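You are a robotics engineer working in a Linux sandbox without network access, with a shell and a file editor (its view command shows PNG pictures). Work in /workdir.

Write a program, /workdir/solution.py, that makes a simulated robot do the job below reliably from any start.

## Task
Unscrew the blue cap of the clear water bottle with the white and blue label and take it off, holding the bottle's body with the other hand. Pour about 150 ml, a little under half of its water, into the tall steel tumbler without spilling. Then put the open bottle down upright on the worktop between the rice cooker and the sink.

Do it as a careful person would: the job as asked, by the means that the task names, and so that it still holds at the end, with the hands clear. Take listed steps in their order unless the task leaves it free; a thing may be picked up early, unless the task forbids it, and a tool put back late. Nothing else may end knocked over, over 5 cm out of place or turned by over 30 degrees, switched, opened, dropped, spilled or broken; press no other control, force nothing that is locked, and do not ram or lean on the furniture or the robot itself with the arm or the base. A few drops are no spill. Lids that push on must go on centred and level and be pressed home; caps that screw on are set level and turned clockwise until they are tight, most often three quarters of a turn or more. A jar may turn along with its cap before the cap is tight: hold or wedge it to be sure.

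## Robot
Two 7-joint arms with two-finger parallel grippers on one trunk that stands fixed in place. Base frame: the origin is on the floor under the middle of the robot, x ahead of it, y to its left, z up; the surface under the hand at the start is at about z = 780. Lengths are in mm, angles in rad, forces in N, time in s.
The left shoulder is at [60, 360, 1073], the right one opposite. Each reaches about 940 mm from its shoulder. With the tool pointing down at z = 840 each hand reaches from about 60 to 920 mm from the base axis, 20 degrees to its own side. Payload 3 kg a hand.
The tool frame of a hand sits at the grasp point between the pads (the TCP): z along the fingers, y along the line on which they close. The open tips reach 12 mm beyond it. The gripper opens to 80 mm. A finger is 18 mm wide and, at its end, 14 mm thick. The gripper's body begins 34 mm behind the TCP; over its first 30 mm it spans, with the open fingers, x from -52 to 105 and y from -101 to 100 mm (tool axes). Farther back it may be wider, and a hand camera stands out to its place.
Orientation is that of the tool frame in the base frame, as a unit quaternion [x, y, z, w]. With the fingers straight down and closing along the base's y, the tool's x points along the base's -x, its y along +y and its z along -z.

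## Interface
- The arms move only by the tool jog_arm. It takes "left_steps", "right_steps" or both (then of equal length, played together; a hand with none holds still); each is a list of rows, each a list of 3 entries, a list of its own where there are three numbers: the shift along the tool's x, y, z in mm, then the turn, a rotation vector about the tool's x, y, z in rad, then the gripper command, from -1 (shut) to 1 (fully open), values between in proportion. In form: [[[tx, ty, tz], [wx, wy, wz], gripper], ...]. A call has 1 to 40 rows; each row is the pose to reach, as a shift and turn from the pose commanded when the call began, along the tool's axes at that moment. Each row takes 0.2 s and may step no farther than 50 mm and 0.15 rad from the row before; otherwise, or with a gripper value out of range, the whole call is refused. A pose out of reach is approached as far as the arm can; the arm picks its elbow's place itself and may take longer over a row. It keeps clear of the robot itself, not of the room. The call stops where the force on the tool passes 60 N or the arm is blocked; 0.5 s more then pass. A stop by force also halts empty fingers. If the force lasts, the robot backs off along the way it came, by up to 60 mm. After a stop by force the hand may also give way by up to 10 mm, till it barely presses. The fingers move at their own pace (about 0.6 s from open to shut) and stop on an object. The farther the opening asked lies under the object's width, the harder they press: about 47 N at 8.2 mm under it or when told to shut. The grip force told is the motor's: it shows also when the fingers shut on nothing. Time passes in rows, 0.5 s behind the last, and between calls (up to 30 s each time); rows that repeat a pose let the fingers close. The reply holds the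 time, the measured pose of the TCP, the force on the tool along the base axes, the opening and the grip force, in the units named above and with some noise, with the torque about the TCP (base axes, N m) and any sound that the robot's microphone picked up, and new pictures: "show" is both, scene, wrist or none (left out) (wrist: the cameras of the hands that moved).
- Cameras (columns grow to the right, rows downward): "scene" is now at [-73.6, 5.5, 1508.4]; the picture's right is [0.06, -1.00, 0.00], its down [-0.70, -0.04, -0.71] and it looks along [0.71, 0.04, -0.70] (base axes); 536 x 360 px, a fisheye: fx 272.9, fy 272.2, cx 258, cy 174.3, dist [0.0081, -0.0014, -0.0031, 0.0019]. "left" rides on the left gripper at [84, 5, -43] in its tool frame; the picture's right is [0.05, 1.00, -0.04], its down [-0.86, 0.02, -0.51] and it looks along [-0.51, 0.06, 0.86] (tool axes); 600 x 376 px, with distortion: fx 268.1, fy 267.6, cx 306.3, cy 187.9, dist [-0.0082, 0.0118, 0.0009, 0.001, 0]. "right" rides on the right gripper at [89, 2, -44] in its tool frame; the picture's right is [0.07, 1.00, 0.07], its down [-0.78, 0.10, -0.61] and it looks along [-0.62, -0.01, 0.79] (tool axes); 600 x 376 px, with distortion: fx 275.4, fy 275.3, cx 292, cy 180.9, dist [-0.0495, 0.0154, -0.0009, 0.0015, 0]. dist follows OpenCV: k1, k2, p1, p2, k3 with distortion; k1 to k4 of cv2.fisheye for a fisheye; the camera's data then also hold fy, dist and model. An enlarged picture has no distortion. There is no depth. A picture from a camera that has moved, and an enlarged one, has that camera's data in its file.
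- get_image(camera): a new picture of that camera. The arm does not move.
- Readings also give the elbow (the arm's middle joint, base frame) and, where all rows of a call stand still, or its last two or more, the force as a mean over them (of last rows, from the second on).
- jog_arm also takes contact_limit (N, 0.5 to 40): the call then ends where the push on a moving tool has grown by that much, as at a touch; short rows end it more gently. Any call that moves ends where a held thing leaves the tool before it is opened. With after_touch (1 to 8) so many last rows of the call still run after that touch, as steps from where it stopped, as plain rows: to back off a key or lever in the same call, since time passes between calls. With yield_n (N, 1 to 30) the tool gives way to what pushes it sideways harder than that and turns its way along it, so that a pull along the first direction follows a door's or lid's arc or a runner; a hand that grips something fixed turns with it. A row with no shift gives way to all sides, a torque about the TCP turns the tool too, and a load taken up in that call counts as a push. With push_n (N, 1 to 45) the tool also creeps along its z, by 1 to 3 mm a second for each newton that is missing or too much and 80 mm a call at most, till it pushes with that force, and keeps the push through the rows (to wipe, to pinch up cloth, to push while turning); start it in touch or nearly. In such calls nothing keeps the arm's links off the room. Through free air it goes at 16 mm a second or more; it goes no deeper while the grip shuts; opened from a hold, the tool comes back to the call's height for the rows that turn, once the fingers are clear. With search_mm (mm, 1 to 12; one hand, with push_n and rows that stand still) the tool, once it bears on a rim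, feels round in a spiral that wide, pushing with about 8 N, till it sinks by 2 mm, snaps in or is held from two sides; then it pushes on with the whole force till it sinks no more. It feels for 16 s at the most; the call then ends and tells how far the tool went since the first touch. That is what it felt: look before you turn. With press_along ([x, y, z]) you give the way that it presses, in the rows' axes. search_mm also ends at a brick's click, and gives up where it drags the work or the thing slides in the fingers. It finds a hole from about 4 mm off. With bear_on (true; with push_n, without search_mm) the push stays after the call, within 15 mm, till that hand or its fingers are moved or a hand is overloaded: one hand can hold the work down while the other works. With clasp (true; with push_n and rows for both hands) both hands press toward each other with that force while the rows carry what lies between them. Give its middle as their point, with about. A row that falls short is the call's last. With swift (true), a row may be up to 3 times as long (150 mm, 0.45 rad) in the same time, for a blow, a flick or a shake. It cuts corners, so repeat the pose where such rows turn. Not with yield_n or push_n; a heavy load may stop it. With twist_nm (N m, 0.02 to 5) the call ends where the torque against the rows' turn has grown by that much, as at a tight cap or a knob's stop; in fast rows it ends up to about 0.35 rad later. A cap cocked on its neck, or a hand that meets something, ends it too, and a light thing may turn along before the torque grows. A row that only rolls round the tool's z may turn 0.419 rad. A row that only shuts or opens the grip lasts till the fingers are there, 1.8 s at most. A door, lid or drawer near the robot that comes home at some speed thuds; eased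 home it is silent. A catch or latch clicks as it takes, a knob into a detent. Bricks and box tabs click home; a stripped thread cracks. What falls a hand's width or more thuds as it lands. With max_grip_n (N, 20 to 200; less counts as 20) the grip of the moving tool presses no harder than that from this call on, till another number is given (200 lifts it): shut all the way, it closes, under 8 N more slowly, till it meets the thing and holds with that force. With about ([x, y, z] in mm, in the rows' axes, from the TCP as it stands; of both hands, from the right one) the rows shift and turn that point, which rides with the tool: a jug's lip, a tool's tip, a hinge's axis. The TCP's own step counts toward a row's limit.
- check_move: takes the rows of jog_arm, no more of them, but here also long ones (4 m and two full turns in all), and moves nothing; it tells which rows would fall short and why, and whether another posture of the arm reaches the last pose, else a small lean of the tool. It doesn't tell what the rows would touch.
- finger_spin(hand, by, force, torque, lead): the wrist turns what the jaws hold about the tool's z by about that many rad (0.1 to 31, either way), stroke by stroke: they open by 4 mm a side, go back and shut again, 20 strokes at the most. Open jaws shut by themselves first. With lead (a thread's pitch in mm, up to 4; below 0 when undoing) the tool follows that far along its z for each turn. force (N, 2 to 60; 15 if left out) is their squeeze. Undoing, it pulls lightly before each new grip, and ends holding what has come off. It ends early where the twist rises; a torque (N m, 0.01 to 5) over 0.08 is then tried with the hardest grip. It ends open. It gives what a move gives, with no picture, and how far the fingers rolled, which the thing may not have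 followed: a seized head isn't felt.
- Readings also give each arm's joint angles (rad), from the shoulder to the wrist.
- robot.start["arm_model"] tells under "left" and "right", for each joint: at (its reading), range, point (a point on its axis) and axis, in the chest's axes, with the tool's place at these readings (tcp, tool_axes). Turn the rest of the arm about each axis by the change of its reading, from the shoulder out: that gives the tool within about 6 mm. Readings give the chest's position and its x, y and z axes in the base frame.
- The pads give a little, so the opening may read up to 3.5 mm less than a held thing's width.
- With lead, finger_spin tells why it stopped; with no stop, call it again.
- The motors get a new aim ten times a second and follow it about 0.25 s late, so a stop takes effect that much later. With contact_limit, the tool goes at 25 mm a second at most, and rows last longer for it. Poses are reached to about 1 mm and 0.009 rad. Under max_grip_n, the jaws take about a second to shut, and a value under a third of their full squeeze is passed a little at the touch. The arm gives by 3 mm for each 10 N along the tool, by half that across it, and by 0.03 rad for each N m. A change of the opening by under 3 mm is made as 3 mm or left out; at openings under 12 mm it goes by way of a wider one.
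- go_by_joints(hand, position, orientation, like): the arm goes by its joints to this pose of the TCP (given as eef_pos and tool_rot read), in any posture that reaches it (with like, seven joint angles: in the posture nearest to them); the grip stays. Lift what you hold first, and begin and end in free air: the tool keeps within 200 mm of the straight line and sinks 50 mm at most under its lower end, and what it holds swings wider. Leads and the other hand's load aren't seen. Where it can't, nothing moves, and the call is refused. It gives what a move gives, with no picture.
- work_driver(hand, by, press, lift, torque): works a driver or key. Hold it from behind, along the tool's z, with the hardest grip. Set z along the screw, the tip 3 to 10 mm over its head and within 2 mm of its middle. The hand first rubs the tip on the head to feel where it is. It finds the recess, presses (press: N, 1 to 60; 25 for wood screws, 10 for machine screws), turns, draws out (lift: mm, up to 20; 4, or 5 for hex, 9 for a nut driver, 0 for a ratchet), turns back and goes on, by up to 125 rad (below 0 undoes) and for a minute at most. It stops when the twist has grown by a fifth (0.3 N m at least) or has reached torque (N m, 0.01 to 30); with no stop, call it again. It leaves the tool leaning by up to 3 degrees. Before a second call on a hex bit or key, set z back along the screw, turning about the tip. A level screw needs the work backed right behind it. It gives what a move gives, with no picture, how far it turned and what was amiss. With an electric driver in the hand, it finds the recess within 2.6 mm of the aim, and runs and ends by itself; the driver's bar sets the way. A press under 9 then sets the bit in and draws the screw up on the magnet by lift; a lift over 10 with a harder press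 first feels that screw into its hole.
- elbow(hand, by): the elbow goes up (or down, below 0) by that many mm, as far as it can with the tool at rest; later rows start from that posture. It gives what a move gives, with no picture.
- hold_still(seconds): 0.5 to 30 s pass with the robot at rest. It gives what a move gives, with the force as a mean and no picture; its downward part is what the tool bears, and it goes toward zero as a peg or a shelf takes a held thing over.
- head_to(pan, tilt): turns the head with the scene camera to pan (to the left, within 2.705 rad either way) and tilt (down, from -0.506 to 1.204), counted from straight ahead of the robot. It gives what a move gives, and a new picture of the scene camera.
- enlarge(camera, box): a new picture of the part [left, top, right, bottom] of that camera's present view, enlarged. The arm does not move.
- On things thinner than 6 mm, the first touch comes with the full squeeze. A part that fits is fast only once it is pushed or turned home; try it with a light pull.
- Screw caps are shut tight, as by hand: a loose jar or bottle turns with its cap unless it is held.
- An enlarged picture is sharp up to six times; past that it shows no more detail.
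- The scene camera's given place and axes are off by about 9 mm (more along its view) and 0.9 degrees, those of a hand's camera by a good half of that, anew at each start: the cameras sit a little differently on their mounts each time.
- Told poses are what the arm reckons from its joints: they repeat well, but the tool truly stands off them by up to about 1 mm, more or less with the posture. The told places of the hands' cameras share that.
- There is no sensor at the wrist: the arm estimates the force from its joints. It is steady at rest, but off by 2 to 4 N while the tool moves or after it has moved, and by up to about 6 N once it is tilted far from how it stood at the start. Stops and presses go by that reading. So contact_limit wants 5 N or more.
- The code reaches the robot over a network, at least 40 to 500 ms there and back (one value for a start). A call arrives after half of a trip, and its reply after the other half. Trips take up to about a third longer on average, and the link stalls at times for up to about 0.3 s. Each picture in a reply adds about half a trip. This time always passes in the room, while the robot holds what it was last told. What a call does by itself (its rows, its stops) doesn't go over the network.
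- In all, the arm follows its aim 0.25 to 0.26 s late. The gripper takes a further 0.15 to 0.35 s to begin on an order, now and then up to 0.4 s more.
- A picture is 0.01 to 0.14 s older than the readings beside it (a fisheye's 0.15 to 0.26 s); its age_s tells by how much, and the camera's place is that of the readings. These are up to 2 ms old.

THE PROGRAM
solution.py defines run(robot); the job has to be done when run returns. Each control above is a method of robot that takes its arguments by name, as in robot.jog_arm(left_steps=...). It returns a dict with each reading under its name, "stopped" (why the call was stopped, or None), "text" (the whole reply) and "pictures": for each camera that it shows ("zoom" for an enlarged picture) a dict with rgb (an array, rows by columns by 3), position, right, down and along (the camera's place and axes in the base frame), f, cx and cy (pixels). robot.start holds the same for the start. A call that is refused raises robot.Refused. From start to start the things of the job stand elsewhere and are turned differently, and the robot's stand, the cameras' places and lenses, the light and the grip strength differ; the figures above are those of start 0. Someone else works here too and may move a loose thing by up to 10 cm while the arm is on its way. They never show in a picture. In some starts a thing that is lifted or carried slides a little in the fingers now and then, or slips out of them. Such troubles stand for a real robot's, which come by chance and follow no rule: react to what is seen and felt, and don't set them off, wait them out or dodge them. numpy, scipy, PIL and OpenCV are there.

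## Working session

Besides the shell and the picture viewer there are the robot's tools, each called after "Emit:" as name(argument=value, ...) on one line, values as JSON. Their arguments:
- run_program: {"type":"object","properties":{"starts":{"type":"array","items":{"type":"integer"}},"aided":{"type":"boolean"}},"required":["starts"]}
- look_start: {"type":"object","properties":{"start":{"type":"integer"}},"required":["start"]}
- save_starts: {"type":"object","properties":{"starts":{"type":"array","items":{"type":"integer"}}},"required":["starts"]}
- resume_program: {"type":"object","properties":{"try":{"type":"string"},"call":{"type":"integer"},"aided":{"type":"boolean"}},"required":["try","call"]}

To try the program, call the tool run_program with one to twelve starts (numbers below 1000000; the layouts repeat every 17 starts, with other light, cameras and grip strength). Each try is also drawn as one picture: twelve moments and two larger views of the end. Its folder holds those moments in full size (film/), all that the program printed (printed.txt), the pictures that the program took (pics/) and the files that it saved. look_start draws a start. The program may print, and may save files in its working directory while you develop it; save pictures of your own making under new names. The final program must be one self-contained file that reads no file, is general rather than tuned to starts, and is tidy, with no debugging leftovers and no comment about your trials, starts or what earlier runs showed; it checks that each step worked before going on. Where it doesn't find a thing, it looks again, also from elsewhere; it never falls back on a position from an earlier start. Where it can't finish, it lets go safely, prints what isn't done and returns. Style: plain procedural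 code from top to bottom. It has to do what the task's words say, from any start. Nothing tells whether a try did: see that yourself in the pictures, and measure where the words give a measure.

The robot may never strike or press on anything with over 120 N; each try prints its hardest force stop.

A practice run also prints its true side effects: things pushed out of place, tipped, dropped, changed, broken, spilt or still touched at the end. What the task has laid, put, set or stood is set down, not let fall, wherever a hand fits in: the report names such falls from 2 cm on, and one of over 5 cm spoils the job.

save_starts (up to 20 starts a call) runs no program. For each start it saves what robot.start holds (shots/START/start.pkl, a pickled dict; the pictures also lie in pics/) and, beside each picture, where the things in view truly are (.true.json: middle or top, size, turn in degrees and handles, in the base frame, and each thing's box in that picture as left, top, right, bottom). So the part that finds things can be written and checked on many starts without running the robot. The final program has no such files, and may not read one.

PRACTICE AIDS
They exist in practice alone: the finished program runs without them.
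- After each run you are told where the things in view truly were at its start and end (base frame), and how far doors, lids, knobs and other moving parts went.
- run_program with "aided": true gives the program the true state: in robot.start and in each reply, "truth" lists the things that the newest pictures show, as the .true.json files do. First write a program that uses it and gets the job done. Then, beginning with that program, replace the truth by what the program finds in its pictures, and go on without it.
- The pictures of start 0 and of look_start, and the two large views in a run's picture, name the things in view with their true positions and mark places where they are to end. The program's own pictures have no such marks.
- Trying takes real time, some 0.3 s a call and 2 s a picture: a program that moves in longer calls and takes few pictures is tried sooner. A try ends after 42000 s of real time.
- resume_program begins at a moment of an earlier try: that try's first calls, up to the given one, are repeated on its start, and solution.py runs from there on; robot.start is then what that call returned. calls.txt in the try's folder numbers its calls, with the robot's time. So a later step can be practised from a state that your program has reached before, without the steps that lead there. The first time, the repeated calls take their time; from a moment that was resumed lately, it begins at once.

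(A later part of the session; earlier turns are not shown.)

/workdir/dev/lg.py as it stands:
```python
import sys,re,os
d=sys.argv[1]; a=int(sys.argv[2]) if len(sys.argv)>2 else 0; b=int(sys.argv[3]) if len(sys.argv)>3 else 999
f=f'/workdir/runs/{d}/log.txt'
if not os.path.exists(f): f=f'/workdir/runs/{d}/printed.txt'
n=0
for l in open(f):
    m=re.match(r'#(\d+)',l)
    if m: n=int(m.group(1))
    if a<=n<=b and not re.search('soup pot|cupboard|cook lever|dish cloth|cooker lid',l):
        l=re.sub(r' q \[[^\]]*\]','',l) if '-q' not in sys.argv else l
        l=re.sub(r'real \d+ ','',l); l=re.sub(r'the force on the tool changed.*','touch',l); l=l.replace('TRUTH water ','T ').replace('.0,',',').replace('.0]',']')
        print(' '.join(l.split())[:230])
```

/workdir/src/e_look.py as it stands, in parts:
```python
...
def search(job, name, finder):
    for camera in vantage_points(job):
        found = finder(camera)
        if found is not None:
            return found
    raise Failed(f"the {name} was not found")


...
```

```bash
cd /workdir && python3 dev/lg.py 027_start22 56 112 | grep -v "look\|-> err\|bottle cap"
```

```text
#57 jog_arm left rows 4 t=30.5 [621.3, -37.4, 864.2] F [1.9, 1.7, 1.5] w 79.9 0.0
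#60 jog_arm left rows 5 t=32.6 [691.2, -13.7, 863.5] F [1.2, -0.4, 0.3] w 79.9 0.0
water_line [ 7.1 5.5 110.1] 0.001 [ 0.2 0.2 132.6] 0.038
#62 jog_arm left rows 2 t=35.1 [691, -13.7, 863.8] F [1.1, 0.2, 0.8] w 59.6 36.9
water_line [ 10.3 6.9 107.5] 0.001 [ 0.2 0.7 132.5] 0.038
held [-79.2 0. 1.8] squint [-0. -0.4 0.4] level 132.5 ml 368
#64 jog_arm right rows 6 t=37.4 [693, -13.4, 1072] F [-0.1, -0.4, 1.6] w 79.9 0.1
#67 jog_arm right rows 6 t=39.6 [692.9, -12.5, 1071.9] F [1.2, 1, 1.8] w 79.9 0.1
#70 jog_arm right rows 5 t=41.7 [693.3, -13.8, 995.1] F [1.5, 1.2, 2.6] w 51.9 0.0
#71 finger_spin right rows 0 t=67.0 [693.4, -13, 1003.7] F [1.5, 1.7, 1.8] w 31.9 24.9 ['fingers rolled: -7.679', 'strokes: 3', 'stopped: it has come off its thread and is still held']
#72 jog_arm right rows 6 t=68.8 [693.3, -12.9, 1078.6] F [1, 2, 0.3] w 31.9 25.2
#73 jog_arm right rows 10 t=71.9 [693, -13.2, 1078.3] F [1.7, -1.1, 2.1] w 31.9 25.9
choose set the cap down [150. 0.69 0. 0. ] ease -1.00 best -1.00
#74 jog_arm left rows 3 t=73.2 [689.9, -14.2, 893.6] F [0.8, 0.6, -3] w 59.6 36.0
T bottle [692, -13, 919] tilt 0 yaw 149.0
#75 hold_still left rows 0 t=74.8 [690, -14.2, 893.9] F [0.8, 0.4, -2.7] w 59.6 36.0
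T bottle [693, -13, 919] tilt 0 yaw 149.0
water_line [ 11.5 7. 107.4] -0.0 [ -0.1 0.4 132.6] 0.039
gauge [-79.1 0.6 1.8] seat [ 0. 0. -0.5] level 132.5 poured 0
choose stand the bottle down [150. 0.5 0.6] ease 0.50 best 0.50
#77 jog_arm left rows 14 t=78.8 [696.5, 264.9, 897.2] F [2.8, -4, 5.7] w 61.9 38.4
T bottle [697, 265, 891] tilt 9 yaw 160.0
#78 hold_still left rows 0 t=80.4 [696.5, 265.1, 897.2] F [2.3, -3.9, 5.5] w 61.9 38.3
water_line [ -1.8 3.5 102.6] 0.0 [ -2.9 3.7 100.9] 0.026
gauge [-110. 8.9 0.8] seat [ 0. 0. -5.2] level 132.5 poured 0
#80 jog_arm left rows 3 t=82.9 [698.3, 265.6, 920.1] F [1.8, -1, 24.1] w 60.3 37.2
T bottle [695, 264, 889] tilt 2 yaw 162.0
Letting go: the left hand did not get where it should (out of reach).
choose stand the bottle down [150. 0.5 0.6] ease 0.50 best 0.50
#82 jog_arm left rows 2 t=84.2 [696.6, 267, 920.5] F [3.5, 2.9, 10.1] w 60.3 36.9
T bottle [694, 265, 890] tilt 3 yaw 162.0
#83 hold_still left rows 0 t=85.8 [696.6, 267, 920.5] F [3.3, 2.8, 9.9] w 60.3 36.9
water_line [-10.3 -14.1 123.6] 0.007 [ -4.2 -3. 107. ] 0.021
gauge [-135.8 1.6 -3.6] seat [ 0. 0. -1.] level 132.5 poured 0
#85 jog_arm left rows 3 t=87.6 [699.2, 265.8, 933.3] F [2.5, 1.3, -3.4] w 60.3 36.8
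T bottle [697, 261, 903] tilt 8 yaw 161.0
#86 jog_arm left rows 12 t=89.7 [699.8, 267.1, 921.3] F [1.8, 0.5, -2.7] w 60.3 36.8 ["stopped in row 8 (left hand): touch
T bottle [698, 263, 891] tilt 8 yaw 161.0
#87 jog_arm left rows 15 t=93.4 [699.3, 266.8, 921.4] F [2.2, -0.3, 1.4] w 79.7 0.5
T bottle [701, 255, 890] tilt 4 yaw 161.0
T bottle [701, 255, 890] tilt 3 yaw 161.0
water_line [ -5.4 12.3 121.5] 0.001 [ 12.8 -1.7 127.9] 0.008
#89 jog_arm left rows 2 t=94.8 [690.5, 262.8, 921.3] F [3.2, 1, 2.2] w 79.7 0.3
T bottle [696, 253, 890] tilt 4 yaw 161.0
water_line [ 5.1 -9. 105.5] 0.0 [ 1.6 -8.6 134.2] 0.014
#91 jog_arm left rows 5 t=97.0 [631.8, 234, 921.1] F [2.4, 0.8, -0.2] w 79.7 0.2
T bottle [702, 248, 889] tilt 0 yaw 157.0
#92 jog_arm left rows 4 t=98.4 [574.2, 205.2, 1044.6] F [1.8, 1.3, 2] w 79.7 0.1
choose watch [ 0.4 110. ] ease 0.50 best 0.50
#95 jog_arm right rows 7 t=100.9 [686.6, -125.2, 1188.4] F [1.3, 0, 1.4] w 31.8 24.3
choose grip the bottle [0.] ease 0.50 best 0.50
#104 jog_arm left rows 8 t=104.9 [624.7, 210.5, 985.5] F [-0.4, -0.1, 0.3] w 79.7 0.0
#107 jog_arm left rows 4 t=106.7 [634.2, 215.6, 864.3] F [1.5, 2.5, 1.8] w 79.7 0.0
#110 jog_arm left rows 5 t=108.8 [699.9, 246.6, 865.3] F [0.3, 0.8, 0.5] w 79.7 0.1
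water_line [-12.4 -7.1 99.9] 0.003 [ -0.2 0.3 132.1] 0.036
#112 jog_arm left rows 2 t=111.3 [699.5, 246.6, 865.3] F [0.3, 1.4, 0.8] w 59.6 36.7
water_line [ 6.9 2. 104.2] 0.0 [ -0. 0.3 131.9] 0.035
held [-80.3 -0. 2.4] squint [ 0. -0.9 0.1] level 131.9 ml 368
choose set the cap down [150. 0.03 0. 0. ] ease 0.50 best 0.50
```

```bash
cd /workdir && python3 dev/lg.py 027_start29 46 80 | grep -v "look\|-> err\|bottle cap"; echo; for s in 17 27 28; do echo == $s; grep "held\|gauge\|water_line\|depth\|FAULT\|tilts" runs/027_start$s/log.txt | cut -c1-150; done
```

```text
#46 jog_arm left rows 2 t=27.1 [704.3, 41.9, 865.3] F [-0.2, 2.4, 0] w 57.6 40.7
T bottle [707, 43, 890] tilt 0 yaw -2.0
water_line [ 8.3 3.1 118.2] 0.0 [ 1.6 0.3 130.2] 0.039
held [-80. -0. 3.1] squint [ 0. -0.2 1.6] level 130.2 ml 361
#48 jog_arm right rows 9 t=30.1 [707.9, 43.8, 1073] F [0.6, -0.4, -3.3] w 79.9 0.1
#51 jog_arm right rows 6 t=32.5 [708.4, 43.8, 1073] F [-1, -1.3, -1.1] w 79.9 0.1
#54 jog_arm right rows 5 t=34.5 [706.9, 43.1, 996.5] F [-2, -0.5, -0.9] w 52.1 0.1
#55 finger_spin right rows 0 t=59.4 [707.2, 43.3, 1004.7] F [-0.8, -1.2, -1.4] w 31.7 23.5 ['fingers rolled: -7.505', 'strokes: 3', 'stopped: it has come off its thread and is still held']
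#56 jog_arm right rows 6 t=61.2 [707, 43.6, 1079.4] F [-1.2, 0.1, -2.1] w 31.7 25.0
#57 jog_arm right rows 10 t=64.0 [706.6, 43.5, 1079.7] F [-0.7, -0.7, -2.2] w 31.7 24.1
choose set the cap down [150. 0.69 0. 0. ] ease -1.00 best -1.00
#58 jog_arm left rows 3 t=65.4 [704.5, 41.7, 888.7] F [-0.3, 1.3, -6.3] w 57.6 40.2
T bottle [708, 43, 913] tilt 0 yaw -1.0
FAULT: slips out at reach(job, job.holder, [carrying(job, foot + LOW_LIFT * UP, heading)], step=12, swing=0.06)
#59 jog_arm left rows 3 t=67.1 [704.2, 41.4, 889.6] F [-0.3, 0.8, 0.2] w 71.8 0.1
T bottle [707, 43, 889] tilt 0 yaw -1.0
#60 jog_arm left rows 1 t=68.6 [703.6, 41.8, 895.2] F [-0.6, 1.5, -3.5] w 57.6 40.6
T bottle [707, 43, 894] tilt 0 yaw -1.0
#61 hold_still left rows 0 t=70.2 [703.6, 41.7, 895.2] F [-0.6, 1.4, -3.6] w 57.6 40.4
water_line [ 10.8 3.6 113.6] 0.0 [ 0.3 0.2 104.2] 0.038
gauge [-106. 0.7 3.5] seat [ 0. 0. -0.4] level 130.2 poured 0
#63 hold_still left rows 0 t=72.5 [703.6, 41.7, 895.2] F [-0.6, 1.5, -3.5] w 57.6 40.3
water_line [ 15.2 3.4 100.8] 0.001 [ -0.3 0.9 130.3] 0.037
gauge [-105.9 0.7 3.5] seat [ 0. 0. -0.4] level 130.2 poured 0
#65 jog_arm left rows 3 t=74.8 [704.9, 41.5, 921.6] F [-3.4, 3.9, 18.5] w 57.4 40.8
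T bottle [708, 43, 890] tilt 1 yaw 2.0
Letting go: the left hand did not get where it should (out of reach).
choose stand the bottle down [150. 0.5 0.6] ease 0.50 best 0.50
#67 jog_arm left rows 15 t=78.7 [665.4, 333.8, 922.1] F [3.1, -12.3, 26] w 57.4 41.5
T bottle [668, 334, 890] tilt 2 yaw 17.0
choose set the cap down [150. 0.03 0. 0. ] ease 0.49 best 0.50
#68 jog_arm right rows 13 t=82.1 [711.9, -29, 816.8] F [-2.3, 0.5, -0.4] w 31.7 24.4
T bottle [668, 335, 890] tilt 2 yaw 17.0
#69 jog_arm right rows 13 t=84.7 [711.7, -29, 801] F [-0.9, -1.2, -0.8] w 31.7 24.4 ["stopped in row 10 (right hand): touch
T bottle [669, 335, 890] tilt 2 yaw 17.0
#70 jog_arm right rows 2 t=86.1 [711.6, -28.3, 800.1] F [-0.7, -0.2, -3.5] w 51.8 0.0
#72 jog_arm right rows 2 t=87.3 [712, -29.8, 816.6] F [-2, -0.2, -0.9] w 51.8 0.1
cling 8651 0.44330135244480406
#75 jog_arm right rows 5 t=89.4 [710.7, -29, 980.1] F [-2.3, -0.9, -3.4] w 51.8 0.0
choose watch [ 0.55 110. ] ease 0.50 best 0.50
#76 jog_arm right rows 8 t=91.7 [722.1, -247.8, 1184.3] F [-1.4, -1, -1.2] w 79.7 0.1
choose pour [0.9 1. ] ease 0.50 best 0.50
#79 jog_arm left rows 11 t=95.1 [561.7, 268, 1101.2] F [-0.7, 2.1, -5] w 57.4 40.2
T bottle [563, 270, 1069] tilt 1 yaw 33.0
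#80 hold_still left rows 0 t=96.8 [561.9, 268.2, 1100.9] F [-1.2, 2.3, -4.4] w 57.4 40.4
T bottle [564, 271, 1069] tilt 1 yaw 33.0
water_line [ 0.4 0.9 99.2] 0.009 [ 0.3 1. 98.1] 0.027
gauge [-138. 0.9 4.3] seat [ 0. 0. -0.6] level 130.2 poured 0
choose stand the bottle down [150. 0.5 0.6] ease 0.50 best 0.50

== 17
   water_line [ 13.   -5.4 122.2] 0.003 [  0.2   0.3 132.3] 0.042
   water_line [ 12.8  -2.7 122.4] 0.002 [  0.3   0.3 132.1] 0.041
   held [-80.3   0.    2. ] squint [ 0.  -0.2  0. ] level 132.1 ml 367
   water_line [ 12.5  -3.  122.5] 0.003 [  0.4   0.9 132. ] 0.041
   gauge [-80.3   0.6   2. ] seat [ 0.   0.  -0.5] level 132.1 poured 0
   water_line [ 11.   -3.4 123.3] 0.004 [  0.4  -0.2 132.1] 0.041
   gauge [-80.3   0.5   1.9] seat [ 0.   0.  -0.4] level 132.1 poured 0
#66 finger_spin left rows 0 t=74.8 real 83 [664.3, -108.6, 999.6] q [ 0.79  0.81 -0.21  1.06  0.15  1.28  1.71] F [0.7, -1.5, -0.1] w 31.6 22.3 ['fing
   water_line [ 10.2  -2.9 123.7] 0.004 [  0.4  -0.3 132. ] 0.042
   gauge [-80.4   0.4   2.2] seat [ 0.   0.  -0.3] level 132.1 poured 0
   water_line [-12.5 -10.4 105.6] 0.001 [ -0.5   0.4 132. ] 0.041
   gauge [-80.4   0.7   2.2] seat [ 0.   0.  -0.5] level 132.1 poured 0
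FAULT: the tumbler is moved by [-30.  30.  -0.] at reach(job, hand, poses(*way, np.radians([25, 50])), swing=0.1)
   water_line [-13.8 -12.4 123.6] 0.002 [ -1.   -0.6 131.7] 0.042
   gauge [-80.8   0.5   1.9] seat [ 0.   0.  -0.3] level 132.1 poured 0
   tilts [70.8, 72.8, 74.8, 76.3, 77.7, 78.2, 78.7, 79.2, 79.7, 80.2, 80.7, 81.2, 81.7, 82.3, 82.8, 83.3, 83.8, 84.3, 84.8, 85.3, 85.8, 86.3, 86.8, 87
   water_line [-12.4  -1.6 114.9] -0.0 [  0.9  -0.3 129.1] 0.041
   gauge [-83.7   0.1   3.3] seat [ 0.   0.  -0.1] level 132.1 poured 150
   water_line [-12.7  -5.4  96.4] 0.0 [  0.3   0.  132.1] 0.039
   gauge [-83.7   0.5   3.2] seat [ 0.   0.  -0.4] level 132.1 poured 150
   water_line [  3.4   0.3 121.2] -0.0 [  0.9  -0.  121.1] 0.036
   gauge [-94.6   0.    3.6] seat [ 0.  0. -0.] level 132.1 poured 150
   water_line [ 10.5   3.4 113.5] 0.0 [ -0.8   0.  132.3] 0.036
   water_line [11.6 -3.3 98.2] 0.001 [  3.8  -0.2 132.2] 0.039
== 27
   water_line [ 12.4   4.1 123.7] 0.01 [ -0.6   0.3 133.3] 0.048
   water_line [ 13.3   2.8 123.3] 0.007 [  0.4   0.4 132.6] 0.045
   held [-80.3  -0.    3.3] squint [ 0.  -0.4  0.5] level 132.6 ml 368
#57 finger_spin right rows 0 t=56.4 real 62 [664.3, -36.3, 995.4] q [-0.12  0.63  0.78  1.57 -0.47  1.14 -3.38] F [-1.6, -1.4, -0.1] w 31.6 21.7 ['fin
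FAULT: slips out at reach(job, hand, [shifted(pose(job, hand), way * axis) for way in (20, 75)], step=15, max_grip_n=CAP_GRIP_N)
   water_line [ 11.3   3.  123.3] 0.008 [ -0.1   0.2 132. ] 0.047
   gauge [-80.9   0.3   3.2] seat [ 0.   0.  -0.2] level 132.6 poured 0
   water_line [ 13.4   9.5 119.6] 0.005 [  0.1   0.7 130.2] 0.049
   gauge [-83.2   0.4   3.6] seat [ 0.   0.  -0.3] level 132.6 poured 0
   water_line [ 13.8  10.8 121.3] 0.008 [ -0.6   1.4 132.8] 0.051
   water_line [ 11.2   7.4 125.9] 0.007 [  3.8   3.5 133.1] 0.042
   water_line [ 11.   19.  115.4] 0.008 [  4.6   4.1 126.2] 0.051
   water_line [  7.7  14.6 118. ] 0.007 [  3.5   5.9 125.9] 0.049
   held [-80.7  -0.    1.7] squint [ 0.  -0.   6.9] level 125.9 ml 368
   water_line [  5.6  11.4 117.2] 0.007 [  0.3   0.3 126.1] 0.049
   gauge [-80.5  -0.1   2.1] seat [0.  0.  0.1] level 125.9 poured 19
   water_line [ 15.4   8.7 114.4] 0.009 [ -0.1   0.3 126. ] 0.049
   gauge [-80.4   0.3   1.7] seat [ 0.   0.  -0.2] level 125.9 poured 19
#122 finger_spin right rows 0 t=214.1 real 77 [602.9, 154.2, 998.8] q [ 0.31  0.88  0.76  1.12 -0.57  1.36 -3.35] F [0.0, -0.3, -0.6] w 31.3 56.9 ['fi
   water_line [ 12.1   7.5 116.5] 0.011 [  3.2   1.8 126. ] 0.045
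   gauge [-80.2   0.2   5.4] seat [ 0.   0.  -0.1] level 125.9 poured 19
   water_line [ 10.8   7.2 114.9] 0.01 [ -0.6  -0.  125.6] 0.044
   gauge [-80.5   0.4   5.2] seat [ 0.   0.  -0.3] level 125.9 poured 19
   tilts [72.1, 74.1, 76.1, 77.6, 78.9, 79.4, 79.9, 80.4, 80.9, 81.4, 81.9, 82.4, 82.9, 83.4, 83.9, 84.4, 84.8, 85.3, 85.8, 86.3, 86.8, 87.3, 87.8, 88
   water_line [ 11.5   8.1 111.1] 0.008 [  1.1  -0.2 121.9] 0.042
   gauge [-84.5  -1.1   6.2] seat [0.  0.  0.7] level 125.9 poured 169
   water_line [ 15.2   6.  106.6] 0.005 [  0.1  -0.2 120.1] 0.045
   gauge [-90.2  -1.4   6.2] seat [0.  0.  0.9] level 125.9 poured 169
   water_line [ 14.6   8.7 107. ] 0.0 [  1.2  -2.  125.7] 0.052
   water_line [-13.9  -0.  106.3] 0.002 [  5.1   0.3 125.8] 0.049
== 28
   water_line [ 17.1  -0.  120.9] 0.006 [  0.8  -0.7 131.8] 0.04
   water_line [ 10.4  -0.  123.8] 0.004 [  1.6  -0.4 131.4] 0.039
   held [-79.9   0.    3.2] squint [0.  1.3 1.2] level 131.4 ml 365
#55 finger_spin right rows 0 t=56.1 real 66 [644.8, 49.5, 998.9] q [ 0.05  0.72  0.77  1.41 -0.52  1.22 -3.37] F [-0.1, -0.9, -0.8] w 31.9 26.1 ['fing
FAULT: slips out at reach(job, hand, [shifted(pose(job, hand), way * axis) for way in (20, 75)], step=15, max_grip_n=CAP_GRIP_N)
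   water_line [ 12.8   2.8 121. ] 0.004 [  0.2  -0.  130.5] 0.04
   gauge [-80.8   0.    3. ] seat [ 0.  0. -0.] level 131.4 poured 0
   water_line [ 14.6   5.1 121.2] 0.003 [ -0.1  -0.3 131.5] 0.039
   gauge [-80.7  -0.    3. ] seat [0. 0. 0.] level 131.4 poured 0
   water_line [ -3.7 -10.7  96.6] 0.002 [  2.   -0.3 131.6] 0.038
   water_line [ 15.5   5.7 123.9] 0.004 [  6.3   2.5 131.8] 0.032
   water_line [ 12.7  14.8 117.1] 0.004 [  5.6   5.3 126.2] 0.039
   water_line [  1.7 -13.3 100.1] 0.003 [  5.4   5.8 125.6] 0.038
   held [-80.6  -0.    2.1] squint [-0.   1.2  7.9] level 125.6 ml 365
   water_line [ 11.3  14.  113.4] 0.003 [ -0.2   0.1 125.4] 0.039
   gauge [-80.8   0.4   2.1] seat [ 0.   0.  -0.3] level 125.6 poured 16
   water_line [ 15.    3.9 114.7] 0.003 [  0.    0.2 125.7] 0.039
   gauge [-80.7   0.6   2.1] seat [ 0.   0.  -0.4] level 125.6 poured 16
#119 finger_spin right rows 0 t=148.1 real 56 [631.7, 147.4, 998.8] q [ 0.31  0.94  0.77  1.03 -0.61  1.38 -3.41] F [1.6, -0.3, -2.6] w 31.7 53.5 ['fi
   water_line [ 14.2   2.1 116. ] 0.003 [  0.2  -1.3 126. ] 0.038
   gauge [-80.3  -1.4   1.8] seat [0. 0. 1.] level 125.6 poured 16
   water_line [ 13.3   5.4 115.7] 0.001 [ -0.2   0.2 125.6] 0.038
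   gauge [-80.3  -0.8   1.9] seat [0.  0.  0.6] level 125.6 poured 16
   water_line [ 14.9   5.4 114.7] 0.006 [  0.3   0.  125.4] 0.038
   gauge [-80.5  -0.8   2.3] seat [0.  0.  0.5] level 125.6 poured 16
   water_line [ 14.2   9.6 114.7] 0.006 [  0.1  -0.2 126.1] 0.038
   gauge [-80.   -1.2   1.9] seat [0.  0.  0.9] level 125.6 poured 16
   tilts [72.1, 74.1, 76.1, 77.6, 79.0, 79.5, 80.0, 80.5, 81.0, 81.5, 81.9, 82.4, 82.9, 83.4, 83.9, 84.4, 84.9, 85.4, 85.9, 86.4, 86.9, 87.4, 87.9, 88
   water_line [ 14.    7.8 114.6] 0.006 [  0.9  -0.7 125.3] 0.038
   gauge [-80.3  -0.9   2.2] seat [0.  0.  0.7] level 125.6 poured 166
   water_line [ 12.9   6.2 116. ] 0.004 [ -1.1   0.4 126.2] 0.038
   gauge [-79.7  -0.8   1.9] seat [0.  0.  0.6] level 125.6 poured 166
   water_line [-10.9 -14.8 110.5] 0.003 [  6.3   3.4 125.2] 0.037
   water_line [-10.3  10.4 102.6] 0.004 [ 10.9   6.3 125.3] 0.031
```

```bash
cd /workdir; python3 dev/lg.py 027_start22 113 128 | grep -v "look\|-> err"; echo ==== 20; n=$(grep -B3 "Letting" runs/027_start20/log.txt | grep -o "^#[0-9]*" | tail -1 | tr -d '#'); python3 dev/lg.py 027_start20 $((n-4)) $((n+16)) | grep -v "\-> err"
```

```text
#114 jog_arm right rows 18 t=115.7 [673.8, -99.4, 848.4] F [0.1, -0.4, 2.8] w 23.9 0.0 ['heard: thud', 'stopped in row 16 (right hand): the held thing left the tool; the commanded pose is now the measured one']
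T bottle cap [625, -113, 793] tilt 180 yaw -152.0
Letting go: the right hand did not get where it should (stopped in row 16 (right hand): the held thing left the tool; the commanded pose is now the measured one).
#116 jog_arm left rows 3 t=117.2 [699.3, 246.7, 895.1] F [1.9, 1.4, -3.7] w 59.6 36.5
T bottle [702, 248, 919] tilt 0 yaw 157.0
choose watch [ 0.4 110. ] ease 0.50 best 0.50
#117 jog_arm right rows 10 t=119.8 [724.4, -280.8, 1188.1] F [1.3, 0.7, 0.7] w 0.0 0.0
T bottle [702, 248, 918] tilt 0 yaw 157.0
T bottle [702, 248, 919] tilt 0 yaw 157.0
T bottle [702, 248, 918] tilt 0 yaw 157.0
choose pour [0.75 1.25] ease 0.42 best 0.50
#120 jog_arm left rows 9 t=122.8 [673.3, 219.1, 1074.9] F [1.7, 0.6, -2.7] w 59.6 36.8
T bottle [676, 220, 1098] tilt 0 yaw 159.0
#121 hold_still left rows 0 t=124.4 [673.6, 218.8, 1075.2] F [1.8, 0.3, -2.6] w 59.6 36.6
T bottle [676, 220, 1099] tilt 0 yaw 159.0
water_line [ 3.4 5.3 116.7] -0.0 [ 0.2 0.1 131.8] 0.036
gauge [-80.5 0. 2.7] seat [ 0. 0. -0.] level 131.9 poured 1
T bottle [676, 220, 1098] tilt 0 yaw 159.0
#127 jog_arm left rows 10 t=128.3 [792.2, 242.5, 1015.5] F [2.5, -0.3, -3.2] w 58.8 37.3
T bottle [805, 236, 1025] tilt 50 yaw 173.0
tilts [70.9, 72.9, 74.9, 76.4, 77.7, 78.2, 78.7, 79.2, 79.7, 80.2, 80.7, 81.2, 81.7, 82.2, 82.8, 83.3, 83.8, 84.3, 84.8, 85.3, 85.8, 86.3, 86.8, 87.3, 87.8, 88.3, 88.8, 89.3, 89.3, 89.3, 89.3, 89.3, 86.1, 82.9, 79.7, 76.5, 73.3, 7
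==== 20
#79 jog_arm left rows 2 t=79.3 [724.6, 229.1, 869.7] F [1.3, -0.2, -1.1] w 59.7 30.5
T bottle [728, 231, 893] tilt 0 yaw 45.0
#80 jog_arm left rows 14 t=81.9 [725, 230.3, 851.2] F [1.8, 1.9, -2.4] w 59.7 30.3 ["stopped in row 10 (left hand): touch
T bottle [728, 232, 874] tilt 0 yaw 45.0
choose set the cap down [150. 0.09 0. 0. ] ease 0.50 best 0.50
#81 jog_arm right rows 13 t=85.3 [772.8, -99.3, 803.6] F [0.2, 0.1, -1.7] w 24.4 0.0
T bottle [727, 231, 875] tilt 0 yaw 45.0
T bottle cap [773, -99, 780] tilt 5 yaw -96.0
#82 jog_arm right rows 13 t=85.8 [772.1, -99.7, 802.3] F [-0.7, -0.1, -1.9] w 8.2 0.1 ['stopped in row 1 (right hand): the held thing left the tool; the commanded pose is now the measured one']
T bottle [727, 231, 874] tilt 0 yaw 45.0
T bottle cap [772, -101, 778] tilt 0 yaw -96.0
Letting go: the cap slipped out of the fingers.
#83 jog_arm right rows 2 t=87.8 [772.2, -99.5, 802.5] F [-0.7, 0.5, -1.9] w 79.9 0.1
T bottle [727, 231, 875] tilt 0 yaw 45.0
#84 jog_arm right rows 5 t=89.5 [772.1, -99.9, 877.7] F [0, -1, -1.2] w 79.9 0.0
T bottle [727, 231, 874] tilt 0 yaw 45.0
T bottle [727, 231, 875] tilt 0 yaw 45.0
choose watch [ 0.4 110. ] ease 0.50 best 0.50
#87 jog_arm right rows 10 t=92.4 [694.1, -146.2, 1176] F [-0.3, 0.9, -1] w 79.9 0.1
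T bottle [727, 231, 874] tilt 0 yaw 45.0
T bottle [727, 231, 875] tilt 0 yaw 45.0
look right cap not seen
look scene cap not seen
taken [[774, -100, 789], [776, -96, 789], [778, -86, 789]]
look right tumbler guess [-5. -9. 3.] fit [-1.5 -1.5 4. ]
#93 jog_arm left rows 3 t=94.7 [724.1, 230.2, 881.4] F [0.8, -0.4, -2.8] w 59.7 30.4
T bottle [727, 232, 905] tilt 0 yaw 45.0
#94 hold_still left rows 0 t=96.3 [724.1, 229.9, 881.2] F [0.9, -0.4, -2.6] w 59.7 30.2
T bottle [727, 231, 904] tilt 0 yaw 45.0
water_line [ -9.4 -15.1 102.6] 0.001 [ -0.1 0.3 132.5] 0.056
gauge [-78.8 0.9 3.5] seat [ 0. 0. -0.7] level 132.7 poured 0
choose stand the bottle down [150. 0.5 0.6] ease 0.50 best 0.50
#96 jog_arm left rows 3 t=98.0 [758.9, 229.9, 881.2] F [1, -1.6, -0.8] w 59.7 30.9
T bottle [762, 231, 904] tilt 0 yaw 46.0
#97 hold_still left rows 0 t=99.6 [758.8, 230.1, 881.4] F [1.4, -1.4, -1] w 59.7 30.6
T bottle [762, 231, 905] tilt 0 yaw 46.0
water_line [-8.6 -6.8 95.1] 0.001 [ 0.2 -0.4 132.6] 0.056
gauge [-78.9 0.4 3.7] seat [ 0. 0. -0.3] level 132.7 poured 0
```

```bash
cd /workdir && n=$(grep -B3 "cling " runs/027_start26/log.txt | grep -o "^#[0-9]*" | head -1 | tr -d '#'); python3 dev/lg.py 027_start26 $((n-5)) $((n+75)) | grep -v "\-> err\|water_line\|look" | cut -c1-150
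```

```text
#68 jog_arm right rows 13 t=110.0 [691, -18.1, 805.1] F [3.2, -2.1, -0.8] w 32.3 24.0
T bottle [699, 349, 884] tilt 0 yaw 10.0
T bottle cap [691, -19, 805] tilt 1 yaw -139.0
#69 jog_arm right rows 13 t=112.4 [691.6, -17.2, 793] F [3, -1.8, -0.1] w 32.3 23.9 ["stopped in row 7 (right hand): touch
T bottle cap [691, -18, 793] tilt 1 yaw -139.0
#70 jog_arm right rows 8 t=114.2 [691.7, -17.3, 793] F [3.9, -2.1, -0.6] w 32.3 23.6 ["stopped in row 4 (right hand): touch
#71 jog_arm right rows 2 t=115.9 [690.8, -17, 793] F [4, -2.2, -0.9] w 52.3 0.0
T bottle cap [686, -9, 794] tilt 3 yaw -139.0
#73 jog_arm right rows 2 t=117.9 [691.6, -17.9, 807.8] F [1.2, -3.2, -2.2] w 52.3 0.1
T bottle cap [687, -10, 809] tilt 3 yaw -139.0
T bottle cap [687, -10, 808] tilt 3 yaw -139.0
cling 7981 0.992356847512843
#76 jog_arm right rows 14 t=123.1 [692.1, -17.8, 792.9] F [2.7, -2, -0.5] w 52.3 0.1
T bottle cap [687, -10, 794] tilt 3 yaw -139.0
#78 jog_arm right rows 2 t=125.0 [691, -17.2, 807.5] F [3, 0.5, -0.2] w 52.3 0.0
T bottle cap [686, -9, 808] tilt 3 yaw -139.0
T bottle cap [686, -9, 808] tilt 2 yaw -139.0
cling 7987 0.9917365719293852
#81 jog_arm right rows 14 t=130.3 [691.7, -16.9, 793.3] F [0.6, -1.5, -1.1] w 52.3 0.1
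T bottle cap [687, -9, 794] tilt 3 yaw -139.0
#83 jog_arm right rows 2 t=132.2 [692.5, -17.3, 807.6] F [0.6, -1.6, -2.7] w 52.3 0.2
T bottle cap [688, -9, 808] tilt 2 yaw -139.0
T bottle cap [688, -9, 809] tilt 2 yaw -139.0
cling 7992 0.9908658658658659
T bottle cap [688, -9, 808] tilt 2 yaw -139.0
#86 jog_arm right rows 14 t=137.3 [690.9, -17.6, 793.6] F [2, 0.4, -1.4] w 52.3 0.1
T bottle cap [686, -9, 794] tilt 2 yaw -139.0
#88 jog_arm right rows 2 t=139.3 [691.9, -17.7, 808.3] F [2.3, -2.1, -2.4] w 52.3 0.0
T bottle cap [687, -9, 809] tilt 2 yaw -140.0
cling 7978 0.9903484582602156
T bottle cap [687, -9, 808] tilt 2 yaw -140.0
#91 jog_arm right rows 14 t=144.3 [692.2, -17.1, 792.9] F [3.7, -1.2, 0.3] w 52.2 0.0
T bottle cap [687, -9, 794] tilt 2 yaw -140.0
#93 jog_arm right rows 2 t=146.2 [691.7, -17.1, 807.8] F [1.5, -1.2, -2.4] w 52.3 0.0
T bottle cap [687, -9, 808] tilt 2 yaw -140.0
cling 7970 0.9915934755332497
#96 jog_arm right rows 14 t=151.3 [691.3, -16.8, 793] F [1.2, -1, 0.3] w 52.2 0.0
T bottle cap [687, -9, 794] tilt 2 yaw -140.0
#98 jog_arm right rows 2 t=153.3 [692.2, -17.4, 807.9] F [-0.4, -1.6, -0.3] w 52.3 0.0
T bottle cap [687, -9, 809] tilt 2 yaw -140.0
cling 8000 0.989875
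T bottle cap [687, -9, 808] tilt 2 yaw -140.0
#101 jog_arm right rows 14 t=158.4 [691.3, -17.1, 793.5] F [1.8, -2.5, -1] w 52.3 0.1
T bottle cap [686, -9, 794] tilt 2 yaw -139.0
Letting go: the cap clings to a finger.
#102 jog_arm right rows 2 t=160.2 [691.7, -17.2, 793.4] F [1.1, -2.1, -0.2] w 80.0 0.0
T bottle cap [680, 3, 794] tilt 2 yaw -139.0
#103 jog_arm right rows 6 t=162.3 [690.6, -17.5, 868] F [2.5, -1, -2.1] w 80.0 0.1
T bottle cap [679, 3, 868] tilt 2 yaw -139.0
T bottle cap [679, 3, 869] tilt 2 yaw -139.0
#105 jog_arm left rows 3 t=164.6 [696.8, 347.4, 882.9] F [-2.3, -1.9, -3.6] w 59.0 36.2
T bottle [698, 349, 914] tilt 0 yaw 10.0
T bottle cap [680, 3, 868] tilt 2 yaw -139.0
#106 hold_still left rows 0 t=166.5 [696.8, 347.4, 883.3] F [-2.3, -1.9, -3.5] w 59.0 35.8
gauge [-80.2 0.3 2.4] seat [ 0. 0. -0.2] level 132.5 poured 0
choose stand the bottle down [150. 0.5 0.6] ease 0.50 best 0.50
#108 jog_arm left rows 2 t=168.7 [697.9, 347.6, 883.5] F [-2.5, -1.7, -3.8] w 59.0 35.7
T bottle [699, 349, 914] tilt 0 yaw 10.0
#109 hold_still left rows 0 t=170.6 [697.9, 347.6, 883.6] F [-2.5, -1.6, -3.9] w 59.0 35.9
gauge [-80.3 -0.5 2.2] seat [0. 0. 0.4] level 132.5 poured 0
#111 jog_arm left rows 2 t=172.8 [696.7, 347.4, 871.8] F [-1.6, -0.5, -1.3] w 59.0 36.6
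T bottle [698, 349, 903] tilt 0 yaw 10.0
T bottle cap [679, 3, 868] tilt 2 yaw -139.0
#112 jog_arm left rows 14 t=175.8 [698.2, 347, 854.1] F [-1.2, -2.4, -1.3] w 59.0 35.8 ["stopped in row 10 (left hand): touch
T bottle [700, 349, 884] tilt 0 yaw 10.0
T bottle cap [680, 3, 868] tilt 2 yaw -139.0
#113 jog_arm left rows 15 t=180.6 [698.4, 346.9, 854.3] F [-1.3, -3.2, 2.7] w 80.0 0.0
T bottle [700, 348, 884] tilt 0 yaw 10.0
T bottle cap [666, 48, 788] tilt 0 yaw -139.0
#115 jog_arm left rows 3 t=183.0 [689.1, 341.3, 853.7] F [-0.3, -2.1, 2.3] w 80.0 0.0
#117 jog_arm left rows 5 t=185.8 [635.4, 305.9, 854.2] F [-1.7, -2.2, 1.5] w 80.0 0.1
#118 jog_arm left rows 5 t=187.8 [587.2, 275.2, 1033.2] F [-0.3, -2.8, 1.6] w 80.0 0.1
choose watch [ 0.4 110. ] ease 0.50 best 0.50
#121 jog_arm right rows 9 t=191.9 [666.3, -75.5, 1170.9] F [1.3, -2.7, -2.1] w 80.0 0.1
choose grip the bottle [0.15] ease 0.50 best 0.50
#129 jog_arm left rows 8 t=199.3 [637, 292.4, 974.2] F [-1.8, -3.4, 2.8] w 80.0 0.0
#132 jog_arm left rows 4 t=202.4 [645.6, 300, 853.4] F [-1.3, -2.1, 2.4] w 80.0 0.0
#135 jog_arm left rows 5 t=205.8 [698.4, 347, 854.1] F [-2.2, -3, 1.7] w 80.0 0.1
#137 jog_arm left rows 2 t=208.9 [698.2, 346.8, 854.2] F [-1.7, -2.4, 1.9] w 59.6 35.9
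T bottle [699, 349, 884] tilt 0 yaw 10.0
held [-80.3 -0. 3.8] squint [ 0. -1.3 -0.5] level 132.2 ml 368
choose watch [ 0.4 110. ] ease 0.50 best 0.50
#139 jog_arm right rows 5 t=211.7 [721.7, -251.5, 1169.5] F [1.9, -0.5, -0.9] w 80.0 0.1
#142 jog_arm left rows 3 t=214.7 [698.2, 347.2, 883.8] F [-1.4, -1.8, -4.2] w 59.6 36.9
T bottle [699, 349, 914] tilt 0 yaw 10.0
#143 hold_still left rows 0 t=216.6 [698.2, 347.2, 883.9] F [-1.6, -1.9, -4.2] w 59.5 36.5
gauge [-80.3 -0.2 3.2] seat [0. 0. 0.2] level 132.2 poured 1
choose pour [0.75 1.25] ease 0.43 best 0.50
FAULT: the tumbler is moved by [ 30. -90. -0.] at reach(job, hand, [raised] + poses(*way, [0]), step=30, swing=0.1)
#145 jog_arm left rows 10 t=220.5 [680.8, 259.7, 1064.5] F [-0.4, -0.4, -2.3] w 59.5 36.4
T bottle [682, 261, 1095] tilt 0 yaw -1.0
#146 hold_still left rows 0 t=222.4 [680.9, 260.1, 1064.5] F [-1, -1.5, -2.5] w 59.5 36.7
gauge [-80.5 0.4 3.1] seat [ 0. 0. -0.3] level 132.2 poured 1
choose pour [0.75 1.25] ease 0.42 best 0.50
```

```bash
cd /workdir && python3 - <<'E'
import re,glob
for f in sorted(glob.glob('runs/01[58]*/log.txt')+glob.glob('runs/027*/log.txt')):
    L=open(f).read().split('\n'); cap=None; out=[]
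    for i,l in enumerate(L):
        m=re.search(r'TRUTH water bottle cap \[(.*?)\]',l)
        if m: cap=eval(m.group(1))
        if ' jog_arm ' in l: last=eval(re.search(r'\[(.*?)\]',l).group(1))
        if 'finger_spin' in l:
            p=eval(re.search(r'\[(.*?)\]',l).group(1)); c2=None
            for k in L[i+1:i+6]:
                m=re.search(r'TRUTH water bottle cap \[(.*?)\]',k)
                if m: c2=eval(m.group(1)); break
            print(f[5:-8],'before tcp-cap %.1f'%(last[2]-cap[2]),'after',c2 and round(p[2]-c2[2],1),'tool rise %.1f'%(p[2]-last[2]),'cap rise',c2 and c2[2]-cap[2],re.search(r' w .*',l).group(0)[:90])
E
```

```text
015_start111 before tcp-cap 6.3 after 6.5 tool rise 9.2 cap rise 9.0  w 31.9 22.9 ['fingers rolled: -7.679', 'strokes: 3', 'stopped: it has come off its thread
015_start112 before tcp-cap 5.6 after 6.9 tool rise 9.3 cap rise 8.0  w 31.6 21.7 ['fingers rolled: -7.679', 'strokes: 3', 'stopped: it has come off its thread
015_start113 before tcp-cap 7.1 after 7.1 tool rise 8.0 cap rise 8.0  w 31.9 26.8 ['fingers rolled: -7.679', 'strokes: 3', 'stopped: it has come off its thread
015_start114 before tcp-cap 8.7 after 8.7 tool rise 9.0 cap rise 9.0  w 31.5 26.4 ['fingers rolled: -7.505', 'strokes: 3', 'stopped: it has come off its thread
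015_start115 before tcp-cap 7.8 after 8.2 tool rise 9.4 cap rise 9.0  w 31.5 21.3 ['fingers rolled: -7.679', 'strokes: 3', 'stopped: it has come off its thread
015_start116 before tcp-cap 6.6 after 6.9 tool rise 7.3 cap rise 7.0  w 31.7 22.8 ['fingers rolled: -4.712', 'strokes: 2', 'stopped: it has come off its thread
015_start117 before tcp-cap 9.1 after 9.1 tool rise 10.0 cap rise 10.0  w 32.0 22.2 ['fingers rolled: -7.679', 'strokes: 3', 'stopped: it has come off its thread
015_start118 before tcp-cap 7.1 after 7.9 tool rise 9.8 cap rise 9.0  w 31.4 24.9 ['fingers rolled: -7.679', 'strokes: 3', 'stopped: it has come off its thread
015_start119 before tcp-cap 7.2 after 6.0 tool rise 8.8 cap rise 10.0  w 31.6 24.6 ['fingers rolled: -7.156', 'strokes: 3', 'stopped: it has come off its thread
015_start120 before tcp-cap 6.5 after 7.8 tool rise 9.3 cap rise 8.0  w 31.9 27.2 ['the left forearm leant on something, up to 5 N', 'fingers rolled: -6.615', 
015_start121 before tcp-cap 4.5 after 5.0 tool rise 8.5 cap rise 8.0  w 31.5 25.2 ['fingers rolled: -5.934', 'strokes: 3', 'stopped: it has come off its thread
015_start122 before tcp-cap 7.1 after 7.2 tool rise 9.1 cap rise 9.0  w 31.9 21.1 ['fingers rolled: -7.505', 'strokes: 3', 'stopped: it has come off its thread
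018_start103 before tcp-cap 7.9 after 7.1 tool rise 8.2 cap rise 9.0  w 31.6 21.7 ['fingers rolled: -7.505', 'strokes: 3', 'stopped: it has come off its thread
018_start104 before tcp-cap 8.0 after 7.7 tool rise 9.7 cap rise 10.0  w 32.0 21.8 ['fingers rolled: -7.156', 'strokes: 3', 'stopped: it has come off its thread
018_start115 before tcp-cap 7.0 after 7.4 tool rise 9.4 cap rise 9.0  w 31.8 20.9 ['fingers rolled: -7.679', 'strokes: 3', 'stopped: it has come off its thread
018_start118 before tcp-cap 7.6 after 8.4 tool rise 8.8 cap rise 8.0  w 31.4 25.2 ['fingers rolled: -7.679', 'strokes: 3', 'stopped: it has come off its thread
018_start120 before tcp-cap 7.3 after 8.4 tool rise 10.1 cap rise 9.0  w 31.6 26.7 ['fingers rolled: -7.505', 'strokes: 3', 'stopped: it has come off its thread
018_start123 before tcp-cap 4.4 after 5.0 tool rise 9.6 cap rise 9.0  w 31.9 25.1 ['fingers rolled: -7.679', 'strokes: 3', 'stopped: it has come off its thread
018_start124 before tcp-cap 7.0 after 7.1 tool rise 10.1 cap rise 10.0  w 31.9 22.2 ['fingers rolled: -7.679', 'strokes: 3', 'stopped: it has come off its thread
018_start125 before tcp-cap 5.9 after 6.2 tool rise 9.3 cap rise 9.0  w 32.0 22.2 ['fingers rolled: -7.505', 'strokes: 3', 'stopped: it has come off its thread
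018_start126 before tcp-cap 6.7 after 6.4 tool rise 9.7 cap rise 10.0  w 31.9 23.5 ['fingers rolled: -7.679', 'strokes: 3', 'stopped: it has come off its thread
018_start127 before tcp-cap 8.9 after 9.3 tool rise 9.4 cap rise 9.0  w 32.0 19.6 ['fingers rolled: -7.679', 'strokes: 3', 'stopped: it has come off its thread
018_start128 before tcp-cap 5.5 after 5.6 tool rise 9.1 cap rise 9.0  w 31.8 22.9 ['fingers rolled: -7.679', 'strokes: 3', 'stopped: it has come off its thread
018_start136 before tcp-cap 6.2 after 6.6 tool rise 9.4 cap rise 9.0  w 31.5 23.8 ['fingers rolled: -7.156', 'strokes: 3', 'stopped: it has come off its thread
027_start17 before tcp-cap 7.4 after 6.6 tool rise 8.2 cap rise 9.0  w 31.6 22.3 ['fingers rolled: -7.156', 'strokes: 3', 'stopped: it has come off its thread
027_start19 before tcp-cap 6.4 after 6.8 tool rise 9.4 cap rise 9.0  w 31.7 22.8 ['fingers rolled: -6.632', 'strokes: 3', 'stopped: it has come off its thread
027_start20 before tcp-cap 8.8 after 10.3 tool rise 9.5 cap rise 8.0  w 31.7 24.4 ['fingers rolled: -7.505', 'strokes: 3', 'stopped: it has come off its thread
027_start21 before tcp-cap 7.0 after 8.2 tool rise 10.2 cap rise 9.0  w 31.4 22.0 ['fingers rolled: -7.679', 'strokes: 3', 'stopped: it has come off its thread
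027_start22 before tcp-cap 7.1 after 6.7 tool rise 8.6 cap rise 9.0  w 31.9 24.9 ['fingers rolled: -7.679', 'strokes: 3', 'stopped: it has come off its thread
027_start23 before tcp-cap 7.2 after 7.0 tool rise 8.8 cap rise 9.0  w 31.8 22.9 ['fingers rolled: -7.505', 'strokes: 3', 'stopped: it has come off its thread
027_start24 before tcp-cap 8.2 after 7.7 tool rise 7.5 cap rise 8.0  w 32.0 23.5 ['fingers rolled: -7.679', 'strokes: 3', 'stopped: it has come off its thread
027_start25 before tcp-cap 5.9 after 5.5 tool rise 8.6 cap rise 9.0  w 31.9 25.6 ['fingers rolled: -7.679', 'strokes: 3', 'stopped: it has come off its thread
027_start26 before tcp-cap 0.8 after -0.3 tool rise 7.9 cap rise 9.0  w 32.3 23.3 ['fingers rolled: -7.679', 'strokes: 3', 'stopped: it has come off its thread
027_start27 before tcp-cap 6.5 after 7.4 tool rise 9.9 cap rise 9.0  w 31.6 21.7 ['fingers rolled: -7.679', 'strokes: 3', 'stopped: it has come off its thread
027_start27 before tcp-cap 5.1 after 9.4 tool rise 4.3 cap rise 0.0  w 49.6 0.1 ['fingers rolled: -5.812', 'strokes: 7', 'stopped: it turns too hard, or the s
027_start27 before tcp-cap 5.1 after 10.8 tool rise 11.7 cap rise 6.0  w 31.3 56.9 ['fingers rolled: -5.061', 'strokes: 5', 'stopped: it has come off its thread
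027_start28 before tcp-cap 5.6 after 6.9 tool rise 10.3 cap rise 9.0  w 31.9 26.1 ['fingers rolled: -7.679', 'strokes: 3', 'stopped: it has come off its thread
027_start28 before tcp-cap 5.0 after 5.8 tool rise 7.8 cap rise 7.0  w 31.7 53.5 ['fingers rolled: -5.585', 'strokes: 4', 'stopped: it has come off its thread
027_start29 before tcp-cap 7.5 after 6.7 tool rise 8.2 cap rise 9.0  w 31.7 23.5 ['fingers rolled: -7.505', 'strokes: 3', 'stopped: it has come off its thread
```

```bash
cd /workdir && python3 dev/lg.py 027_start26 0 58 | grep "look\|-> err" | paste -sd' ' | sed 's/look /\n/g' | cut -c1-140; for s in 018_start123 015_start121; do echo == $s; python3 dev/lg.py $s 0 62 | grep "look\|-> err" | paste -sd' ' | sed 's/look /\n/g' | cut -c1-140 | tail -8; done
```

```text
scene cap guess [-15. -4. 0.] fit [ 7.4 -5.5 -15.6] -> err [ 5.7 -5.3 -6.5] sd [13.6 12.6 9.2] 
scene tumbler guess [-995. -810. -6.] fit None 
scene tumbler guess [ -743. -1044. -6.] fit None 
scene tumbler guess [13. 6. -6.] fit [ 0.5 -5.6 -3.6] -> err [-27.8 84.4 -6.3] sd [14.7 14.9 9.1] 
left cap not seen 
left tumbler guess [36. -6. -6.] fit None 
left tumbler not seen 
right cap guess [-13. -8. -6.] fit [ 1.6 -0.6 -12.1] -> err [ 1.1 -1.4 -9.9] sd [5.5 4.7 5.6] 
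right tumbler not seen 
right cap guess [ 1. 11. -10.] fit [ 2. 3.1 -7.1] -> err [-1.6 2.6 -6.9] sd [2.3 2.4 4.6] 
right tumbler guess [-52. -10. -7.] fit None 
right tumbler not seen 
right cap guess [ 2. -3. -7.] fit [ 1.4 2. -6.1] -> err [-0.4 0.5 -5.8] sd [1. 1.1 4.4] 
right tumbler not seen 
right cap guess [-2. 7. -6.] fit [-0.4 0.7 -5.3] -> err [-0.5 0.7 -5.6] sd [0.8 0.8 4.3] 
right tumbler guess [-10. -0. -6.] fit None 
right tumbler not seen 
left cap guess [ 2. 5. -6.] fit [-3.3 4.5 -6.8] -> err [-0.6 0.8 -6.4] sd [0.8 0.8 3.2] 
right cap guess [-3. -1. -6.] fit [-0.5 5.6 -9.1] -> err [-0.6 0.9 -6.2] sd [0.7 0.8 3. ] 
right tumbler guess [-9. 2. -6.] fit [ 1.4 4. -5.3] -> err [-29.2 92.8 -6.1] sd [2.5 3.1 3.1] 
left tumbler guess [ 3. -5. -6.] fit [ 0.2 3.7 -6.6] -> err [-29.4 93.2 -6.2] sd [2.1 2.2 3.1] 
left cap guess [-15. -1. -6.] fit [ 0.1 1.6 -6.1] -> err [-0.6 0.9 -6. ] sd [0.7 0.8 2.8] 
right cap guess [-3. -3. -6.] fit [-0.7 5.2 -8.7] -> err [-0.5 0.9 -6. ] sd [0.7 0.7 2.8] 
right cap guess [ 0. 8. -6.] fit [-0.4 1.6 -5.9] -> err [-0.3 1.2 -5.9] sd [1.1 1.4 1.7] 
right cap guess [-6. -1. -6.] fit [ 0.5 0.4 -5.9] -> err [-0.1 0.7 -5.8] sd [0.7 0.8 1.7]
== 018_start123
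left cap guess [ 3. 6. -2.] fit [-1.8 -0.4 -1.1] -> err [-0.7 -0.2 -2.1] sd [0.8 0.7 1.6] 
right cap guess [-3. 2. -2.] fit [-1.5 2.9 -5.1] -> err [-0.6 -0.3 -2.2] sd [0.7 0.7 1.6] 
right tumbler guess [-8. -7. -3.] fit [-0.6 0.4 -4. ] -> err [-0.1 0.4 -3.1] sd [1.7 1.8 1.7] 
left tumbler guess [ -4. -12. -3.] fit [ 0.2 -1.7 -4. ] -> err [-0.3 -0.7 -3.1] sd [1.6 1.4 1.5] 
left cap guess [-13. -4. -2.] fit [ 0.8 0.1 -2.2] -> err [-0.6 -0.4 -2. ] sd [0.7 0.6 1.4] 
right cap guess [-5. -2. -2.] fit [-0.8 2.3 -4.1] -> err [-0.6 -0.5 -2. ] sd [0.7 0.6 1.4] 
right cap guess [ 3. 6. -2.] fit [-0.6 0.1 -2.7] -> err [-0.7 -0. -2.3] sd [1.1 1.3 1.5] 
right cap guess [-3. -2. -2.] fit [-0.2 -0.6 -2. ] -> err [-0.5 -0.5 -2.1] sd [0.7 0.8 1.3]
== 015_start121
left cap guess [-4. 11. -1.] fit [ 0.1 -2.3 -3.9] -> err [ 0.5 0.9 -2. ] sd [0.7 0.8 3.1] 
right cap guess [ 6. 3. -2.] fit [ 2.6 0.2 -0.5] -> err [ 0.6 1.1 -0.3] sd [0.7 0.6 1. ] 
left tumbler guess [-11. 6. -0.] fit [-0.6 0.8 0.3] -> err [ 0.4 0.2 -0.1] sd [1.6 1.2 1.1] 
right tumbler guess [-8. 6. -0.] fit [-1. 1.2 2.1] -> err [0.5 0.7 0.1] sd [1.5 0.9 1. ] 
right cap guess [-11. 11. -0.] fit [ 1.8 0. -1.9] -> err [ 0.7 1.1 -0.5] sd [0.7 0.5 0.7] 
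left cap guess [-3. 9. -0.] fit [ 1.3 -0.2 -1.7] -> err [ 0.7 1.1 -0.5] sd [0.7 0.4 0.7] 
left cap guess [-0. -2. 0.] fit [-1.2 1.5 -1.7] -> err [-1. 1.8 -0.6] sd [1.6 1.7 1.5] 
left cap guess [ 1. 3. -2.] fit [-0.1 -0.8 -1.6] -> err [-0.2 0.3 -1.7] sd [0.8 0.8 1.4]
```

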